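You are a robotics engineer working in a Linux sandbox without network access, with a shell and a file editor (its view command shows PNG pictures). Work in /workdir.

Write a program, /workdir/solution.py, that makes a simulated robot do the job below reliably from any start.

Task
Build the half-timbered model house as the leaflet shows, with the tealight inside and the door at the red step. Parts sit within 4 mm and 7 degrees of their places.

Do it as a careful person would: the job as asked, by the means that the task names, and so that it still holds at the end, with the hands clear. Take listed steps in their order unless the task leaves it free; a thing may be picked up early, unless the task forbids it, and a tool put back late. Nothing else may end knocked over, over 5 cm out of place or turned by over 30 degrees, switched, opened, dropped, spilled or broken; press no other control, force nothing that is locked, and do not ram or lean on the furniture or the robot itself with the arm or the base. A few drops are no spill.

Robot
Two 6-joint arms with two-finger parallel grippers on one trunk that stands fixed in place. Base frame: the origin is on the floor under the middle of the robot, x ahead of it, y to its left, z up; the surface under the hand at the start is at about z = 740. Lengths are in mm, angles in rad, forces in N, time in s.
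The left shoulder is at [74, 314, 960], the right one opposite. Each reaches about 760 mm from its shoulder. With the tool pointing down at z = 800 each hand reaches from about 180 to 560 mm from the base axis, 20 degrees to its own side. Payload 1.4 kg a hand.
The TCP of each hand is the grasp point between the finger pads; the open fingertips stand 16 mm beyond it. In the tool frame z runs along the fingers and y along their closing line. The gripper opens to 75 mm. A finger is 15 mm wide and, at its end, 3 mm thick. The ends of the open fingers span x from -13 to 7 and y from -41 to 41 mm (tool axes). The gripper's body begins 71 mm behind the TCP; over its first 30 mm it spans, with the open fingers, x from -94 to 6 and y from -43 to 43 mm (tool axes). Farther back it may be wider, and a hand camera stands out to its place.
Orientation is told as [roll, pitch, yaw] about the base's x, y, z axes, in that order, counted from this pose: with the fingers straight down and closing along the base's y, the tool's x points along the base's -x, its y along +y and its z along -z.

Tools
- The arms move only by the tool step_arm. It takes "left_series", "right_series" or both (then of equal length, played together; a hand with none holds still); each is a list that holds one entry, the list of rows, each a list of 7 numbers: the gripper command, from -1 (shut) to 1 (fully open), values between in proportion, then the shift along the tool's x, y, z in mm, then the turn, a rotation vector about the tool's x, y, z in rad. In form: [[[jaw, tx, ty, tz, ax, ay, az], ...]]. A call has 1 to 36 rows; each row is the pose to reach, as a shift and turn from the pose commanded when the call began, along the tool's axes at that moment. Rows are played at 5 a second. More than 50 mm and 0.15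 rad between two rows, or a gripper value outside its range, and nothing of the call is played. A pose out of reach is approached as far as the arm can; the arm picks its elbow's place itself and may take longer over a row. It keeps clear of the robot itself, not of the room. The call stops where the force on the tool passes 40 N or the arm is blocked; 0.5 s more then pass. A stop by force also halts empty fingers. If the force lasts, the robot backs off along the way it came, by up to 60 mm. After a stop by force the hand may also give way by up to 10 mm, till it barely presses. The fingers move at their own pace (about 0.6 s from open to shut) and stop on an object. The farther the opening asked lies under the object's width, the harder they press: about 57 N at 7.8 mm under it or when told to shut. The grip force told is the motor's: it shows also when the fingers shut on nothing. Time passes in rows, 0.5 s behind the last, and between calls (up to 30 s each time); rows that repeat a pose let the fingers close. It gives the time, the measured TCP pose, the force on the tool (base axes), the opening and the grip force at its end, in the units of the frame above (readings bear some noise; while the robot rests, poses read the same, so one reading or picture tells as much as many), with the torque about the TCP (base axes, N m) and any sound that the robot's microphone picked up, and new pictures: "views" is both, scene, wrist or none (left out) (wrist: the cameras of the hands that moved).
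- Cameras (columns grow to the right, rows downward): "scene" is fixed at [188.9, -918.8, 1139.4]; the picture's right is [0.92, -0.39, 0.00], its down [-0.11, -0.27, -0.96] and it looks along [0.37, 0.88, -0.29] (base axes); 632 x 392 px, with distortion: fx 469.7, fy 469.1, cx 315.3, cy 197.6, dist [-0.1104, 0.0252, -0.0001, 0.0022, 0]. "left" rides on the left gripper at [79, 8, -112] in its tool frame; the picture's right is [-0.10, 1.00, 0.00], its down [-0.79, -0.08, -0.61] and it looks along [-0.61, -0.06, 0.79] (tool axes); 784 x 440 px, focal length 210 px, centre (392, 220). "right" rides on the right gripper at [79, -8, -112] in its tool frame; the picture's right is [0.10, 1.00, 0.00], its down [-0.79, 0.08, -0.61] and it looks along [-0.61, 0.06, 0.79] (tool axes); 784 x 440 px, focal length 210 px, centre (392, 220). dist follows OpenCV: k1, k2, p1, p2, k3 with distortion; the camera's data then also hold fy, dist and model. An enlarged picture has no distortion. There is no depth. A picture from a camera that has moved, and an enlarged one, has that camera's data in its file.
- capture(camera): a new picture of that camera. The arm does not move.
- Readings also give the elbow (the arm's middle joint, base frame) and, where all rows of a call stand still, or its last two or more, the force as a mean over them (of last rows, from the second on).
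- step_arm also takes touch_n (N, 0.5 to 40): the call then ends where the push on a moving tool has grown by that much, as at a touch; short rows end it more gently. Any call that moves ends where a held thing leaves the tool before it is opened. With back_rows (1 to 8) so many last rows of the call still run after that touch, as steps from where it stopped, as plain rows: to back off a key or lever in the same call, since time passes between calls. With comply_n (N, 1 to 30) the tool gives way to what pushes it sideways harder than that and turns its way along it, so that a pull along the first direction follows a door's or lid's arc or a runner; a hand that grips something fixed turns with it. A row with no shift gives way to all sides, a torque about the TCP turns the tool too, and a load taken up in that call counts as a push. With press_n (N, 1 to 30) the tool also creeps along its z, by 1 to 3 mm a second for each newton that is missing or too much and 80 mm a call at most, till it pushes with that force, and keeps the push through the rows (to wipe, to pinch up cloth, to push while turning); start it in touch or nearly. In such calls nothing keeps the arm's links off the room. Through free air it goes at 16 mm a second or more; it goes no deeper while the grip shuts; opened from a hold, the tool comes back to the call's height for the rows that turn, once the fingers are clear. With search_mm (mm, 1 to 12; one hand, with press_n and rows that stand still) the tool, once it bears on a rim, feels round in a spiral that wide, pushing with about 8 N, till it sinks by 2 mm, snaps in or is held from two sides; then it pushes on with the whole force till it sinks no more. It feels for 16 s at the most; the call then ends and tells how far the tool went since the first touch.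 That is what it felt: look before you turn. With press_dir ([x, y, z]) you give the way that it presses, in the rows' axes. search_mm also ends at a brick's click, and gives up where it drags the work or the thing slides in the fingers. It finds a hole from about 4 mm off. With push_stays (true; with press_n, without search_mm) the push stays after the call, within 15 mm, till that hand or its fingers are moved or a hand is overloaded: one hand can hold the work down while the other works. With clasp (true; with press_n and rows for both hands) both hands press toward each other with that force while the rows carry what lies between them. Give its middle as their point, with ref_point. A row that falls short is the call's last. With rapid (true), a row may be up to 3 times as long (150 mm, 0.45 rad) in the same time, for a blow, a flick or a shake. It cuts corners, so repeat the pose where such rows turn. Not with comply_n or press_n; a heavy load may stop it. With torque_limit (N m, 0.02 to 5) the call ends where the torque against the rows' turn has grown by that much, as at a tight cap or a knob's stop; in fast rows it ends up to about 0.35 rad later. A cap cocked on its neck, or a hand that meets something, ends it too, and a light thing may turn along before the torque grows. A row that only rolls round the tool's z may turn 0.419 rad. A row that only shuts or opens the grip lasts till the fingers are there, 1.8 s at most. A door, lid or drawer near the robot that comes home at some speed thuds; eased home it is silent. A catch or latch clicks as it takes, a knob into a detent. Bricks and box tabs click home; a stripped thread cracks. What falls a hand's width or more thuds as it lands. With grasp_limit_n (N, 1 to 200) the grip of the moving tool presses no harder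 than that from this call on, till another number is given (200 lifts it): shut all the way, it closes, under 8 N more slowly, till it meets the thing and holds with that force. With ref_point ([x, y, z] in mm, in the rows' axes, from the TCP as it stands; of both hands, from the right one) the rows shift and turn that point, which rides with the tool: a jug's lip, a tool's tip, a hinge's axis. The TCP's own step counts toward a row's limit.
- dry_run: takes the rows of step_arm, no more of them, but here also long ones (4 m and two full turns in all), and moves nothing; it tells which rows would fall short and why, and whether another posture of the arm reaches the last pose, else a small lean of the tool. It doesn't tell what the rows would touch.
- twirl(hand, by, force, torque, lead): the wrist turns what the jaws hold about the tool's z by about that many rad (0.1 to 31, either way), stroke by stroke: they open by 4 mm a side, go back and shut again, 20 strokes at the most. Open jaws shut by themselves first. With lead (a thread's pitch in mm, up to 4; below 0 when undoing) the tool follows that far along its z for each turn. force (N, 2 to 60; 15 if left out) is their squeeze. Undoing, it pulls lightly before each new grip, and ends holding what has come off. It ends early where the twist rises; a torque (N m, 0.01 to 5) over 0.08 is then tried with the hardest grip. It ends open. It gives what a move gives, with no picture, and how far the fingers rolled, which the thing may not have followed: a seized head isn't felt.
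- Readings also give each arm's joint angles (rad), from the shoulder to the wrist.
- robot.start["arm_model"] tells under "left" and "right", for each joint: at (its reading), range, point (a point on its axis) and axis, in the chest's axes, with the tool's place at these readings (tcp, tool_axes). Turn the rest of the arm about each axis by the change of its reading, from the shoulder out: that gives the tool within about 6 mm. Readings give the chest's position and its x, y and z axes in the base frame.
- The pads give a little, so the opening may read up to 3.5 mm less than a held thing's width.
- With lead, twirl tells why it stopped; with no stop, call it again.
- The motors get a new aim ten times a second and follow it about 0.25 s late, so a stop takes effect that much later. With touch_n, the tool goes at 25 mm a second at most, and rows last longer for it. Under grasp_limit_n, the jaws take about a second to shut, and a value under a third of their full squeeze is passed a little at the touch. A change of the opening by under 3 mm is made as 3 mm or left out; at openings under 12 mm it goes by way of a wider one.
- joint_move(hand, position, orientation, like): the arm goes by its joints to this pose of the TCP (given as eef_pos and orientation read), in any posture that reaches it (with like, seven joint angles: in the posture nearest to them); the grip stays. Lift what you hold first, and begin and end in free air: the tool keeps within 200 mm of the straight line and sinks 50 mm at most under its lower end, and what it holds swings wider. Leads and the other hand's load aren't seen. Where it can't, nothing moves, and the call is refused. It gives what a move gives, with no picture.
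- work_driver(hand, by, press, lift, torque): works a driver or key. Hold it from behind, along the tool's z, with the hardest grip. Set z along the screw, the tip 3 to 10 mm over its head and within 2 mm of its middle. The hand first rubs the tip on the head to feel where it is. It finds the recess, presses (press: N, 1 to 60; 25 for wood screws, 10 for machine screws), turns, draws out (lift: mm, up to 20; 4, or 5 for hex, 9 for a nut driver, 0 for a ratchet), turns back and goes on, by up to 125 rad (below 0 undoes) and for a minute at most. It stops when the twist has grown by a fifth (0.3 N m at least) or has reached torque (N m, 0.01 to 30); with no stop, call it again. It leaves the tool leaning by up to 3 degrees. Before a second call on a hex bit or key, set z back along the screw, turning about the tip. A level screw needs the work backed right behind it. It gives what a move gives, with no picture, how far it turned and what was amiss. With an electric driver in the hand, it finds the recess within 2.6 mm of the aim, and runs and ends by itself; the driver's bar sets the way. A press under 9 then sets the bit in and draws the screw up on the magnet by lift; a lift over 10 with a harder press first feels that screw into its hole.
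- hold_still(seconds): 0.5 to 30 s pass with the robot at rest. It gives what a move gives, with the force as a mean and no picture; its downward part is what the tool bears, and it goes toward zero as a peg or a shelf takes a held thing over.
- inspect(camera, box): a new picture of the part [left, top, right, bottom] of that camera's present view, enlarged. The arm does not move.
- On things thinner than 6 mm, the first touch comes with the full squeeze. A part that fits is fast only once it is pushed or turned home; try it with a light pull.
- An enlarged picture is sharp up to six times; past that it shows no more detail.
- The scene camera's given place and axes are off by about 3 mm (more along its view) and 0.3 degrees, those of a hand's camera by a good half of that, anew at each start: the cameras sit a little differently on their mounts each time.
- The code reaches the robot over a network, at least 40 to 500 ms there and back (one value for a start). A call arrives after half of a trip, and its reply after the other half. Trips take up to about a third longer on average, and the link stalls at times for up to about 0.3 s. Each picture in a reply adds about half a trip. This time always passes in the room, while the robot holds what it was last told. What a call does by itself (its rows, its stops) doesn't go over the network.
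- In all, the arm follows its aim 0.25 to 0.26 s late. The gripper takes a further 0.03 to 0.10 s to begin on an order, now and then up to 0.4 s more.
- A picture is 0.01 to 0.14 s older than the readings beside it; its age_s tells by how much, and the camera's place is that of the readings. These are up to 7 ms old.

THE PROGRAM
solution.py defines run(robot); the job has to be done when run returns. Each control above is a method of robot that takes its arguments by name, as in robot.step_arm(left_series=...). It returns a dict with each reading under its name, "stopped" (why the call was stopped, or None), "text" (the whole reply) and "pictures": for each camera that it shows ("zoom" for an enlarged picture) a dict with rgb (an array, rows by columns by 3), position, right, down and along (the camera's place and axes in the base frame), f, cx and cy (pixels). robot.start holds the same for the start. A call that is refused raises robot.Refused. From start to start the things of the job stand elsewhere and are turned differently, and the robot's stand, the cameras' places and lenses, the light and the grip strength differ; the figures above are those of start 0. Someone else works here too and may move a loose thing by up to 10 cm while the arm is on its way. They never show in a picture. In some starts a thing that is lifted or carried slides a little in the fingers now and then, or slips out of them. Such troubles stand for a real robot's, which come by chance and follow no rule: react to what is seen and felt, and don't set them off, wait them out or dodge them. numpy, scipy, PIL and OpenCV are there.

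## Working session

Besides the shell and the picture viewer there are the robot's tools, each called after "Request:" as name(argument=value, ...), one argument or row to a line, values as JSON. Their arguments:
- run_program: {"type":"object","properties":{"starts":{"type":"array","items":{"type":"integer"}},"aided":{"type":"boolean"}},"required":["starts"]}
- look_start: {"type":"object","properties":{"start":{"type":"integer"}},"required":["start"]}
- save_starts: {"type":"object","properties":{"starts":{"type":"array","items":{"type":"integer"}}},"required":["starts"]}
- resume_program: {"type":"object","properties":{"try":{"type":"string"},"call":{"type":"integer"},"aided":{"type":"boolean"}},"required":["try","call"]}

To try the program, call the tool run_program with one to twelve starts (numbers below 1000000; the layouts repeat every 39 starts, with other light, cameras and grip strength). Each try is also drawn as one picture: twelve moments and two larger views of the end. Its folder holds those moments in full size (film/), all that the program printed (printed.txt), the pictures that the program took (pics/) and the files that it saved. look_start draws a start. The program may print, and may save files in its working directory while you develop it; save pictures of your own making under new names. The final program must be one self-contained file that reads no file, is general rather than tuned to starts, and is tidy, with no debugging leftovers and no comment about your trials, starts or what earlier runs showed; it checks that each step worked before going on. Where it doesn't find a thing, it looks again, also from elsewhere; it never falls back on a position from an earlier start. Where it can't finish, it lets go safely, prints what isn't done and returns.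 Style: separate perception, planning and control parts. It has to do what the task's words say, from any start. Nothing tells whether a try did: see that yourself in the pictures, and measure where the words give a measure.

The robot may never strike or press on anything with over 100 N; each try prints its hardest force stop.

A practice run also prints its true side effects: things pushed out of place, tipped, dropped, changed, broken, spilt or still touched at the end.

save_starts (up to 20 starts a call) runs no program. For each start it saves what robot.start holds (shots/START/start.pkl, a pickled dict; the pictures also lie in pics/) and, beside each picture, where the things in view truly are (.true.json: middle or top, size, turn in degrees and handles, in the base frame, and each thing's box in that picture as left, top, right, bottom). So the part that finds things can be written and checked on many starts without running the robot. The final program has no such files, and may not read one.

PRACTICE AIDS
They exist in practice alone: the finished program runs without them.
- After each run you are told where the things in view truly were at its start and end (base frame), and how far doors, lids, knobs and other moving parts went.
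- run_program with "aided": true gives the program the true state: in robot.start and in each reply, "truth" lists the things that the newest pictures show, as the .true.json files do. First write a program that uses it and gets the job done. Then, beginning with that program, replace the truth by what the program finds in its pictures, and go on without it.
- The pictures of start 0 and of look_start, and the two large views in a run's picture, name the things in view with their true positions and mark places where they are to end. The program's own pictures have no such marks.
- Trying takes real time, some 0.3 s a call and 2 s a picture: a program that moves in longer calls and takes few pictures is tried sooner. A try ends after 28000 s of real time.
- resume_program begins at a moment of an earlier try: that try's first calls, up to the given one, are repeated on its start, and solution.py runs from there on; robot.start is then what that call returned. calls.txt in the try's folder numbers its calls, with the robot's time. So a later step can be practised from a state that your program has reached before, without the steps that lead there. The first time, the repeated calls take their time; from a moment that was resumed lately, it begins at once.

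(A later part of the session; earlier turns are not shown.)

View /workdir/v/m.png

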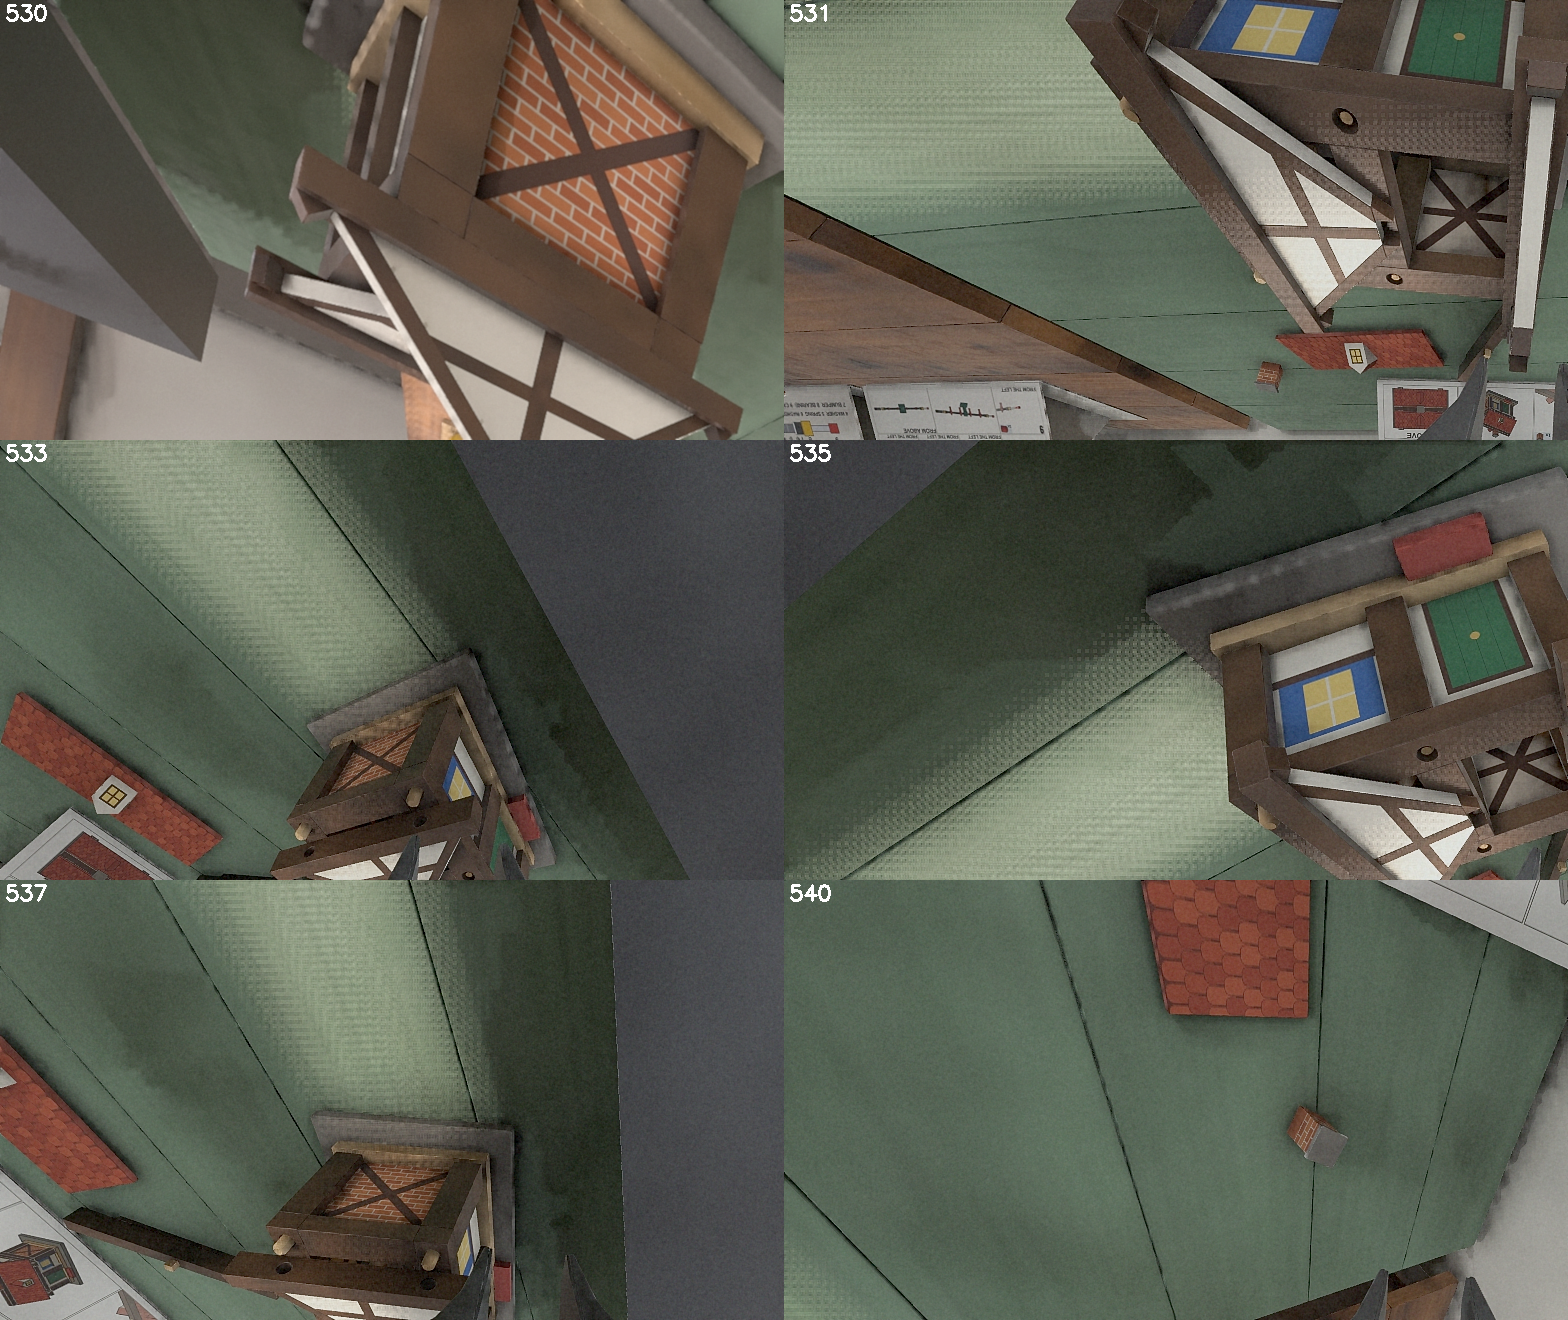

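```bash
cd /workdir && wc -l src/*.py && cat src/25_arm.py
```

```text
    17 src/00_head.py
   268 src/10_geometry.py
   262 src/20_parts.py
    99 src/25_arm.py
   217 src/30_vision.py
   156 src/35_search.py
   238 src/40_world.py
   218 src/45_sight.py
    70 src/47_ground.py
   172 src/50_room.py
   444 src/55_plan.py
   267 src/56_shove.py
   124 src/57_site.py
    61 src/58_move.py
   183 src/60_control.py
    78 src/65_crew.py
   206 src/68_lookout.py
   249 src/70_skills.py
   132 src/80_job.py
  3461 total
# ======================================================================
# The robot: kinematics and bodies. Side is +1 for the right arm, -1 for the left
# ======================================================================

JOINT_LOW = np.array([-1.7, -0.9, 0.44, -1.52, 0.3, -2.04])
JOINT_HIGH = np.array([1.7, 1.9, 2.7, 1.52, 2.84, 2.04])
UPPER_ARM, FOREARM, ELBOW_SET, WRIST, WRIST_SKEW = 264.0, 245.0, 60.0, 73.5, 0.0058
TCP = np.array([44.0, 0.0, 166.8])
FINGERS_DOWN = np.diag([-1.0, 1.0, -1.0])
PAD = 8.0  # from the TCP to the middle of the part of the fingers that grips
FULL_OPENING = 75.0


def arm_base(side):
    return np.array([60.0, -300.0 * side, 960.0])


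def chain(q, side):
    """A point on each joint's axis, the axes, and the tool's pose."""
    turn = rot_z(side * q[..., 0])
    points, axes = [arm_base(side) + 0 * turn[..., 0]], [side * turn[..., 2]]
    point = points[0] + 20 * turn[..., 0]
    for angle, link in ((q[..., 1], (0, 0, UPPER_ARM)), (q[..., 2], (-ELBOW_SET, 0, FOREARM)),
                        (q[..., 3] + WRIST_SKEW, (0, 0, WRIST))):
        points.append(point)
        axes.append(turn[..., 1])
        turn = turn @ rot_y(angle)
        point = point + turn @ link
    axes.append(side * turn[..., 0])
    turn = turn @ rot_x(side * (q[..., 4] - np.pi / 2))
    axes.append(side * turn[..., 2])
    turn = turn @ rot_z(side * q[..., 5])
    return np.stack(points + [point, point], -2), np.stack(axes, -2), pose(point + turn @ TCP, turn)


def forward(q, side):
    return chain(q, side)[2]


def tool_jacobian(q, side):
    """Speed and spin of the TCP for each joint, in the base's axes."""
    points, axes, tool = chain(q, side)
    return np.vstack([np.cross(axes, tool[:3, 3] - points).T, axes.T])


def joints_for(tools, side):
    """Joint angles for tool poses; a pose out of reach gets a straight elbow."""
    turn = tools[..., :3, :3]
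    centre = tools[..., :3, 3] - turn @ TCP - arm_base(side)
    swing = np.arctan2(centre[..., 1], centre[..., 0])
    cos, sin = np.cos(swing)[..., None], np.sin(swing)[..., None]
    outward = cos * turn[..., 0, :] + sin * turn[..., 1, :]
    across = cos * turn[..., 1, :] - sin * turn[..., 0, :]
    pitch = np.arctan2(outward[..., 2], turn[..., 2, 2]) % (2 * np.pi)
    cos, sin = np.cos(pitch), np.sin(pitch)
    first = cos[..., None] * outward - sin[..., None] * turn[..., 2, :]
    tilt = np.arcsin(np.clip(-across[..., 2], -1, 1))
    roll = np.arctan2(-first[..., 1], first[..., 0])
    out = np.hypot(centre[..., 0], centre[..., 1]) - 20 - WRIST * sin
    up = centre[..., 2] - WRIST * cos
    lower = np.hypot(FOREARM, ELBOW_SET)
    bend_cos = (out ** 2 + up ** 2 - UPPER_ARM ** 2 - lower ** 2) / (2 * UPPER_ARM * lower)
    bend = np.arccos(np.clip(bend_cos, -1, 1))
    shoulder = np.arctan2(out, up) - np.arctan2(lower * np.sin(bend), UPPER_ARM + lower * np.cos(bend))
    elbow = bend + np.arctan2(ELBOW_SET, FOREARM)
    return np.stack([side * swing, shoulder, elbow, pitch - shoulder - elbow - WRIST_SKEW,
                     side * tilt + np.pi / 2, side * roll], -1)


def joint_room(q):
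    """How far the joints stay from the limits that they work well within (below 0: beyond)."""
    return np.minimum(q - JOINT_LOW, JOINT_HIGH - q).min(-1)


def finger_shape(sign, grow=0.0):
    sections = [(16 + grow, -7, 7, 3), (0, -17, 7.5, 6.5), (-27, -41, 9, 13), (-48, -76, 10, 21), (-62, -96, 10, 25)]
    outlines = [rectangle(x0 - grow, x1 + grow, -sign * grow, sign * (thick + grow)) for _, x0, x1, thick in sections]
    return Shape([taper(outlines[k + 1], outlines[k], sections[k + 1][0], sections[k][0], HAND)
                  for k in range(len(sections) - 1)])


FINGERS = {sign: finger_shape(sign) for sign in (-1, 1)}
FINGER_SHADES = {sign: finger_shape(sign, 1.5) for sign in (-1, 1)}
PALM = Shape([block(-96, 10, -48, 48, -92, -62, HAND), prism(circle(30, -44, 0, 8), -167, -92, HAND),
              block(-92, -68, -25, 25, -122, -92, HAND)])
CAMERA_MOUNT = Shape([block(72, 102, -23, 23, -138, -106, HAND), block(-20, 72, -15, 15, -133, -117, HAND)])
LINK_BALL = Shape([prism(circle(45, sides=8), -45, 45, HAND)])
STAND = Shape([block(-100, 166, -435, 435, 795, 850, HAND)])


def hand_bodies(opening, fingers=FINGERS):
    """The hand's shapes with their poses in the tool's frame; the fingers come first."""
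    return [(fingers[s], pose((0, s * opening / 2, 0))) for s in (-1, 1)] + [(PALM, np.eye(4)), (CAMERA_MOUNT, np.eye(4))]


def link_balls(points):
    """Centres of balls that cover the arm between its joints, from the shoulder to the wrist."""
    shares = np.r_[np.arange(0, 2, 0.2), 2, 2.5, 3]
    return np.maximum(1 - np.abs(shares[:, None] - np.arange(4)), 0) @ points[..., 1:5, :]
```

```bash
cd /workdir && cat src/68_lookout.py && cat src/45_sight.py
```

```text
# ======================================================================
# Perception at work: finding the kit, and checking each step
# ======================================================================

SURVEY_POSES = [(-3 * DEG, 270, 1015), (25 * DEG, 370, 1105)]  # lean, reach and height of the tools
LOOK_SPOTS = [(x, y, TABLE_Z) for x in (620, 350) for y in (-400, -50, 100, 450)]
LOOSE_KINDS = (PLINTH, PANEL_RACK, POST_RACK, FRAME, ROOF, ROOF, GABLE, GABLE, RIDGE, CHIMNEY, TEALIGHT)
UNSEEN = pose((0, 0, -5000))
IN_RACK = spread(0.4, 0.4, 0.2, 1 * DEG, 1 * DEG, 2 * DEG)
SEATED = spread(0.6, 0.6, 0.2, 0.5 * DEG, 0.5 * DEG, 1.5 * DEG)
ASTRAY = spread([3] * 3, [5 * DEG] * 3)
LEANING = spread(2.5, 2.5, 2, 9 * DEG, 9 * DEG, 5 * DEG)
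SEARCH_RADIUS = 160.0


def sliding(thing, shift, turn, rise=0.0):
    """The doubt that comes of sliding over the table, in the thing's axes."""
    axes = adjoint(pose(rotation=thing.pose[:3, :3].T))
    return axes @ spread(shift, shift, rise, rise / 170, rise / 170, turn) @ axes.T


def between_pads(thing, shift, turn, across=0.0, tilt=0.0):
    """The doubt that comes of sliding between the fingers, in the thing's axes."""
    axes = adjoint(inverse(thing.place) @ pose((0, 0, PAD)))
    return axes @ spread(shift, across, shift, tilt, turn, tilt) @ axes.T


def corners_of(thing):
    return apply(thing.pose, thing.kind.hull.corners)


def base_of(thing):
    """The thing that stands on the table or is in a hand, with this one on it."""
    return base_of(thing.support) if isinstance(thing.support, Thing) else thing


def offset_between(kind, place, other):
    """How far the middle of a thing lies from where it would at another pose, and how far it is turned."""
    middle = pose(kind.shape.middle)
    distance, angle = min((gap(place @ middle, other @ turn @ middle) for turn in kind.turns), key=lambda each: each[1])
    if kind.shape.round_about_z:
        angle = np.arccos(min(1.0, place[:3, 2] @ other[:3, 2]))
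    return distance, angle


class Lookout:
    def __init__(self, crew):
        self.crew, self.world, self.cameras, self.sight = crew, crew.world, crew.cameras, Sight(crew.world)
        for kind in LOOSE_KINDS:
            thing = self.world.add_thing(kind, None, UNSEEN, ON_TABLE)
            for racked, place in RACKED.get(kind, ()):
                self.world.add_thing(racked, thing, place, IN_RACK)

    def survey(self):
        """Finds the kit on the table; looks from more places for what doesn't show at first."""
        planner, views = self.crew.planner, []
        for lean, reach, height in SURVEY_POSES:
            for hand, arm in self.crew.arms.items():
                tool = pose(arm_base(hand.side) * [1, 1, 0] + (reach, 0, height), rot_y(-lean) @ FINGERS_DOWN)
                with contextlib.suppress(Trouble):
                    arm.travel([hand.joints, joints_for(tool, hand.side)])
                views.append(self.cameras[hand].wide_view())
                planner.waiting[hand] = hand.joints
        missing = [thing for thing in self.world.things if thing.support is None and not self.sight.find(views, thing)]
        planner.ground = Ground(self.sight, views)
        for spot in LOOK_SPOTS:
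            if missing and (view := self.view_from_elsewhere(np.array(spot))):
                missing = [thing for thing in missing if not self.sight.find([view], thing)]
                planner.ground.add(self.sight, [view])

    def view_from_elsewhere(self, spot, distance=380.0, radius=SEARCH_RADIUS):
        """A view of the table round a spot, from a new place each time; None if no hand gets there."""
        for hand in sorted(self.world.hands, key=lambda hand: hand.side * spot[1] + self.crew.rng.normal(0, 80)):
            last = unit(hand.camera.pose[:3, 3] - spot)
            joints = viewpoint(self.crew.planner.room(hand), self.crew.cover(hand), spot, distance, 55 * DEG, self.crew.rng,
                               lambda q, cameras: 12 * np.maximum(unit(cameras - spot) @ last - 0.8, 0))
            with contextlib.suppress(Trouble):
                if joints is not None:
                    self.crew.make_way_for(hand)
                    self.crew.go_to(hand, joints)
                    return self.view_round(hand, spot, radius)
        return None

    def view_round(self, hand, spot, radius=SEARCH_RADIUS):
        return self.cameras[hand].view_of(np.c_[circle(radius, *spot[:2], 8), np.full(8, TABLE_Z + 30)], 0)

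    def looks(self, spot):
        """Views round a spot, if there is one, and then of the whole table; each with the distance to search within."""
        if spot is not None:
            yield [self.view_round(hand, spot) for hand in self.world.hands], SEARCH_RADIUS
        for each, radius in [(spot, SEARCH_RADIUS)] * 3 * (spot is not None) + [(np.array(each), np.inf) for each in LOOK_SPOTS]:
            if view := self.view_from_elsewhere(each):
                yield [view], radius

    def search(self, thing):
        """Looks for a thing in the seats that it may have dropped into, near where it was, and then everywhere."""
        spot = np.r_[apply(thing.pose, thing.kind.shape.middle)[:2], TABLE_Z] if thing.known else None
        boards = [each for each in self.world.things if each.kind in BOARD_TOPS and each.known and thing.kind.holds]
        low = [body for body in self.crew.planner.standing([thing]) if body.high[2] < TABLE_Z + 55]
        floors = Room(None, np.full(MAP_SIZE, TABLE_Z), low).heights
        highest = cv2.dilate(floors, disc(20)) + 5
        thing.seat = None
        if thing.kind.holds:
            self.world.reset(thing, None, UNSEEN, ON_TABLE)
        for views, radius in self.looks(spot):
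            for goal in thing.haunts:
                if self.shows_at(views, thing, goal, SURE_FIT):
                    return self.accept(thing, goal)
                self.world.reset(thing, None, UNSEEN, ON_TABLE)

            def allowed(points):
                near = spot is None or np.linalg.norm(points[:, :2] - spot[:2], axis=1) < radius
                return near & in_work_area(points) & (points[:, 2] < look_up(highest, points))

            quality = self.sight.find(views, thing, allowed, boards, floors)
            plain = quality > PLAIN_FIT and stands_on_table(thing.kind, thing.pose) and not thing.kind.slender
            if plain or quality and self.look_closer(thing):
                return self.crew.planner.ground.add(self.sight, views)
            if thing.kind.holds:
                self.world.reset(thing, None, UNSEEN, ON_TABLE)
        self.world.reset(thing, None, UNSEEN, ON_TABLE)

    def look_closer(self, thing):
        """Measures a thing that seems to have been found from near by, from two sides; tells whether it is there."""
        views, middle, size = [], apply(thing.pose, thing.kind.shape.middle), thing.kind.shape.radius
        self.world.rest_on_table(thing)
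        for _ in range(2):
            view = self.view_from_elsewhere(middle, 200 + size, 40 + size)
            there = view and self.sight.follow(view, thing, spread([5] * 3, [7 * DEG] * 3))
            if there is False:
                return False
            self.world.rest_on_table(thing)
            views += [view] * bool(there)
        if views and thing.kind in (CORNER_POST, WALL_POST):
            self.sight.pick_turn(views, thing, np.arange(4 // len(thing.kind.turns)) * np.pi / 2)
        return bool(views)

    def locate(self, hand, thing, leeway=(10, 7 * DEG)):
        """Measures a thing that a hand works on; tells whether it is there, or None if it is hidden."""
        base = base_of(thing)
        view = self.cameras[hand].view_of(np.vstack([corners_of(thing), corners_of(base)]), 10 + leeway[0])
        there = self.sight.follow(view, base, (sliding if base.support is None else between_pads)(base, *leeway))
        if there and base is not thing and self.sight.follow(view, thing, LEANING, POOR_FIT, 0.3) is False:
            raise Missing(thing)
        return there

    def sight_work(self, hand, thing, goal, close):
        """Measures a held part against the place where it goes, with both cameras."""
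        support, corners = goal.support, thing.kind.hull.corners
        foot = corners[corners[:, 2] < 20]
        points = np.vstack([apply(thing.pose, foot if close else corners), apply(goal.pose @ pose((0, 0, goal.depth)), foot)])
        views = [self.cameras[hand].view_of(points if close or support is None else np.vstack([points, corners_of(support)]),
                                            35 if close else 10)]
        if support is not None and self.sight.follow(views[0], support, sliding(support, 8, 5 * DEG)) is False and not close:
            raise Missing(support)
        found = self.sight_part(views[0], thing, goal)
        if support is not None:
            view = self.cameras[self.world.other(hand)].view_of(np.vstack([points, corners_of(support)]), 10)
            if self.sight.follow(view, support):
                views.append(view)
                found = self.sight_part(view, thing, goal) or found
        if found is False and support is not None:
            raise Trouble(f"the {thing.kind.name} doesn't show in the hand")
        if goal.final and not close:
            self.review(views)

    def sight_part(self, view, thing, goal):
        """Measures a held part, which may have slid in the fingers, and the parts that it is to rest on."""
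        for carrier in self.world.carriers(thing.kind) if goal.final else ():
            self.sight.follow(view, carrier)
        return (self.sight.follow(view, thing, between_pads(thing, 4, 8 * DEG))
                or self.sight.follow(view, thing, between_pads(thing, 9, 22 * DEG)))

    def review(self, views):
        """Looks whether the parts that were built in are still there."""
        for thing in self.world.things:
            if thing.built and self.sight.is_gone(views, thing):
                thing.haunts = [thing.seat]
                raise Missing(thing)

    def shows_at(self, views, thing, goal, least=GOOD_FIT):
        """Takes a part to stand at a goal, and tells whether the views show it there or close by."""
        support, shown = goal.support, False
        self.world.reset(thing, support, inverse(support.pose) @ self.world.seat_pose(thing.kind, goal), SEATED)
        views = [view for view in views if self.sight.follow(view, support, sliding(support, 8, 5 * DEG)) is not False]
        for view in sorted(views, key=lambda view: -self.sight.extent(view, thing)):
            leeway = None if shown else ASTRAY if goal.final else LEANING
            shown = self.sight.follow(view, thing, leeway, least, 0.1, witnesses=[each for each in views if each is not view]) or shown
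        return shown

    @staticmethod
    def accept(thing, goal):
        distance, angle = offset_between(thing.kind, thing.pose, goal.pose)
        if distance > 3.5 or angle > 6 * DEG:
            raise Trouble(f"the {thing.kind.name} stands {distance:.1f} mm and {angle / DEG:.0f} degrees off")
        thing.seat = goal if goal.final else None

    def confirm(self, hand, thing, goal):
        """Looks whether a part that was let go stands at its goal."""
        points = np.vstack([corners_of(thing), corners_of(goal.support)])
        views = [self.cameras[each].view_of(points) for each in (hand, self.world.other(hand))]
        if not self.shows_at(views, thing, goal):
            raise Missing(thing)
        self.accept(thing, goal)
        if goal.final:
            self.review(views)
# ======================================================================
# Perception: keeping the world up to date from the hands' cameras
# ======================================================================

WORK_AREA = np.array([[110.0, -700.0], [950.0, 800.0]])
NO_FIT, POOR_FIT, GOOD_FIT, SURE_FIT, PLAIN_FIT = 0.33, 0.4, 0.5, 0.62, 0.72
GOOD_MATCH, SURE_MOVE = 0.3, 55.0
LEAST_DOUBT = spread([0.4] * 3, [0.3 * DEG] * 3)


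def in_work_area(points):
    return ((points[:, :2] > WORK_AREA[0]) & (points[:, :2] < WORK_AREA[1])).all(-1)


def settled(kind, place, floors, eye):
    """The pose in which a thing rests on a height map, about where an eye sees it at another pose."""
    for _ in range(2):
        middle, points = apply(place, kind.shape.middle), apply(place, kind.hull.probes)
        levers = np.c_[np.ones(len(points)), points[:, 1] - middle[1], middle[0] - points[:, 0]]
        lows = points[:, 2] - look_up(floors, points)
        rise, *tilt = linprog([1, 0, 0], -levers, lows, bounds=[(None, None), (-0.4, 0.4), (-0.4, 0.4)]).x
        place = shifted(turned_about(place, middle, rot_exp([*tilt, 0])), rise * (eye - middle) / (eye - middle)[2])
    return place


class View:
    """A picture from a hand's camera, with the readings that belong to it."""

    def __init__(self, picture, hand):
        self.picture, self.hand = picture, hand
        self.readings = hand.read_joints, hand.opening
        if hand.tint is None:
            hand.tint = table_tint(self.picture)

    def colours(self):
        return ColourView(self.picture, self.hand.tint)


class Sight:
    def __init__(self, world):
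        self.world = world

    @contextlib.contextmanager
    def through(self, view):
        """Puts the hand where it was for this view, and gives its camera."""
        now = view.hand.read_joints, view.hand.opening
        self.world.take_readings(view.hand, *view.readings)
        yield view.hand.camera
        self.world.take_readings(view.hand, *now)

    def bodies(self, camera, without=()):
        """The robot and the known things, posed in a camera's frame."""
        back = inverse(camera.pose)
        out = [(thing.kind.shape, back @ thing.pose) for thing in self.world.things if thing not in without]
        for hand in self.world.hands:
            out += [(shape, back @ hand.pose @ place) for shape, place in hand_bodies(hand.opening, FINGER_SHADES)
                    if shape is not CAMERA_MOUNT or camera is not hand.camera]
            out += [(LINK_BALL, back @ pose(centre)) for centre in link_balls(chain(hand.joints, hand.side)[0])[:-2]]
        return out + [(STAND, back)]

    def fit(self, view, thing, covariance=None, alone=False):
        """Fits a thing to a view, alone or with all that stands on it."""
        camera, riders = view.hand.camera, [] if alone else self.world.riders(thing)
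        if covariance is None:
            covariance = 1.5 * self.world.doubt(thing, camera) + LEAST_DOUBT
        others = self.bodies(camera, [thing] + riders) + [(TABLE_TOP, inverse(camera.pose))]
        return fit_edges(view.picture, group_of(thing, riders), inverse(camera.pose) @ thing.pose, covariance, others)

    def extent(self, view, thing):
        """How many points on a thing's edges a view should show."""
        with self.through(view):
            return self.fit(view, thing).count

    def belies(self, view, thing, moved):
        """Whether a view shows a thing well where it is believed to be, and far worse at another pose."""
        with self.through(view):
            here, place = self.fit(view, thing), thing.place
            thing.place = place @ inverse(thing.pose) @ moved
            there, thing.place = self.fit(view, thing), place
        return here.count >= 90 and here.quality > max(PLAIN_FIT, there.quality + 0.2)

    def follow(self, view, thing, leeway=None, least=GOOD_FIT, margin=0.07, alone=False, witnesses=()):
        """Measures a thing near where it is believed to be, or within some leeway unless other views belie that.

        Tells whether it is there; None if too little of it shows.
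        """
        with self.through(view) as camera:
            fit = self.fit(view, thing, alone=alone)
            fewest = 90 if least >= SURE_FIT else 30
            if fit.count < fewest:
                return None
            if leeway is not None:
                wide = self.fit(view, thing, self.world.doubt(thing, camera) + leeway + LEAST_DOUBT, alone)
                if (wide.count >= fewest and wide.quality > max(fit.quality + margin, least)
                        and not any(self.belies(other, thing, camera.pose @ wide.place) for other in witnesses)):
                    self.world.loosen(thing, leeway)
                    fit = wide
                elif fit.quality > SURE_FIT and self.world.odds_of_move(thing, camera, fit, leeway) > SURE_MOVE:
                    self.world.loosen(thing, leeway)
            if fit.quality >= least:
                self.world.absorb_fit(thing, camera, fit)
                return True
        return bool(self.world.riders(thing) and not alone and self.follow(view, thing, leeway, SURE_FIT, margin, True))

    def is_gone(self, views, thing):
        """Whether much of a thing should show in the views, and doesn't."""
        fits = []
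        for view in views:
            with self.through(view):
                fits.append(self.fit(view, thing))
            if fits[-1].count >= 90 and fits[-1].quality > NO_FIT:
                return False
        return max(fit.count for fit in fits) >= 150

    def candidates(self, view, thing, templates, allowed, boards):
        with self.through(view) as camera:
            known = self.bodies(camera, [thing] + self.world.riders(thing) + boards)
            floors = [(board.kind.shape, inverse(camera.pose) @ board.pose) for board in boards]
            view.colours.aim(camera.pose, silhouette(view.picture, known, 2), silhouette(view.picture, floors, 2))
            return [(score, place, view, camera.pose[:3, 3]) for template in templates
                    for score, place in view.colours.search(template, allowed)]

    def try_candidate(self, view, thing, place):
        """Fits a thing near a pose that its colours suggest; also gives the match of its colours there."""
        with self.through(view) as camera:
            self.world.reset(thing, None, place, lying_doubt(thing.kind, place))
            covariance = self.world.doubt(thing, camera)
            middle = thing.kind.shape.middle
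            ray = unit(middle - apply(inverse(place), camera.pose[:3, 3]))
            across = (np.eye(3) - np.outer(ray, ray)) @ np.c_[np.eye(3), -skew(middle)]
            told = np.vstack([across / 4.0, np.r_[0, 0, 0, place[2, :3]] * thing.kind.shape.radius / 5.0])
            return self.fit(view, thing, np.linalg.inv(np.linalg.inv(covariance) + told.T @ told))

    def has_room(self, view, thing, fit):
        """Whether a thing can be where a fit puts it, without reaching into others."""
        with self.through(view) as camera:
            others = [Body(each.kind.hull, each.pose) for each in self.world.things
                      if each.known and thing not in (each, each.support) and each.support not in self.world.hands]
            place = camera.pose @ fit.place
        if any(body.shape.depths(apply(body.back @ place, thing.kind.shape.middle)[None]).min() < 0 for body in others):
            return False
        return clearance([(thing.kind.hull, np.eye(4))], place[None], others, -5) >= -5

    def find(self, views, thing, allowed=in_work_area, boards=(), floors=None):
        """Searches the views for a thing on the table; gives how well it fits, or 0 if it wasn't found.

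        With boards and a height map, it may also have fallen over, against something or onto something.
        """
        kind, before, group = thing.kind, (thing.support, thing.place), group_of(thing, self.world.riders(thing))
        levels = {TABLE_Z} | {TABLE_Z + BOARD_TOPS[board.kind] for board in boards}
        templates = [Template(group, kind.lying(turn, level), 2 * np.pi / (len(kind.turns) if turn[2, 2] > 0.99 else 1))
                     for turn in [np.eye(3), *([*kind.falls, *kind.leanings] if boards else ())] for level in sorted(levels)]
        found = [each for view in views for each in self.candidates(view, thing, templates, allowed, list(boards))]
        found.sort(key=lambda each: -each[0])
        best = (0.0,)
        for score, place, view, eye in found[:10 + len(templates)]:
            if score < GOOD_MATCH * (0.85 if boards else 1) or score + 0.8 < best[0]:
                break
            guesses = [place @ pose(rotation=rot_z(turn)) for turn in (0, np.pi)[:1 + (kind in LOPSIDED)]]
            if boards:
                guesses += [rested for guess in guesses if gap(rested := settled(kind, guess, floors, eye), guess)[1] > 2 * DEG]
            for guess in guesses:
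                fit = self.try_candidate(view, thing, guess)
                good = fit.quality > GOOD_FIT if guess[2, 2] > 0.999 else fit.quality > SURE_FIT and fit.count > 60
                if good and score + fit.quality > best[0] and self.has_room(view, thing, fit):
                    best = score + fit.quality, guess, view, fit
        if len(best) == 1:
            self.world.reset(thing, *before, ON_TABLE)
            return 0.0
        _, place, view, fit = best
        with self.through(view) as camera:
            self.world.reset(thing, None, place, lying_doubt(kind, place))
            self.world.absorb_fit(thing, camera, fit)
        for other in views:
            if other is not view:
                self.follow(other, thing, least=GOOD_FIT + 0.1)
        return fit.quality

    def pick_turn(self, views, thing, turns):
        """Turns a thing about its own z to where it explains the most edges."""
        place, merits = thing.place, np.zeros(len(turns))
        for (number, turn), view in itertools.product(enumerate(turns), views):
            thing.place = place @ pose(rotation=rot_z(turn))
            with self.through(view):
                edges = self.fit(view, thing, spread([0.8] * 3, [1 * DEG] * 3)).edges
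            merits[number] += 0 if edges is None else edges.pitch * (edges.found - 0.3).sum() / view.picture.f
        self.world.reset(thing, thing.support, place @ pose(rotation=rot_z(turns[merits.argmax()])), spread([1.5] * 3, [2 * DEG] * 3))


class Camera:
    """Takes enlarged pictures with a hand's camera."""

    def __init__(self, arm):
        self.arm, self.robot, self.world, self.hand = arm, arm.robot, arm.world, arm.hand
        self.full = Picture(self.robot.start["pictures"][self.hand.name])
        self.mount = inverse(forward(self.hand.read_joints, self.hand.side)) @ self.full.told
        self.hand.camera = self.world.add_camera(self.hand, self.mount, spread([2] * 3, [0.2 * DEG] * 3))

    def view(self, box):
        self.arm.come_to_rest()
        picture = Picture(self.robot.inspect(camera=self.hand.name, box=[int(edge) for edge in box])["pictures"]["zoom"])
        self.world.take_readings(self.hand, joints_for(picture.told @ inverse(self.mount), self.hand.side), self.hand.opening)
        return View(picture, self.hand)

    def wide_view(self):
        width, height = self.full.size
        return self.view(np.array([0.194, 0, 0.806, 0.614]) * (width, height, width, height))

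    def view_of(self, points, margin=12.0):
        """A view that just holds some points, with a margin in mm."""
        local = apply(inverse(self.hand.camera.pose), points)
        local[:, 2] = np.maximum(local[:, 2], 30)
        pixels, rims = self.full.project(local), self.full.f * margin / local[:, 2:]
        low, high = np.maximum((pixels - rims).min(0), 0), np.minimum((pixels + rims).max(0), self.full.size)
        half = self.full.size / 2 * np.clip(((high - low) / self.full.size).max(), 1 / 6, 1)
        middle = np.clip((low + high) / 2, half, self.full.size - half)
        return self.view(np.r_[middle - half, middle + half])
```

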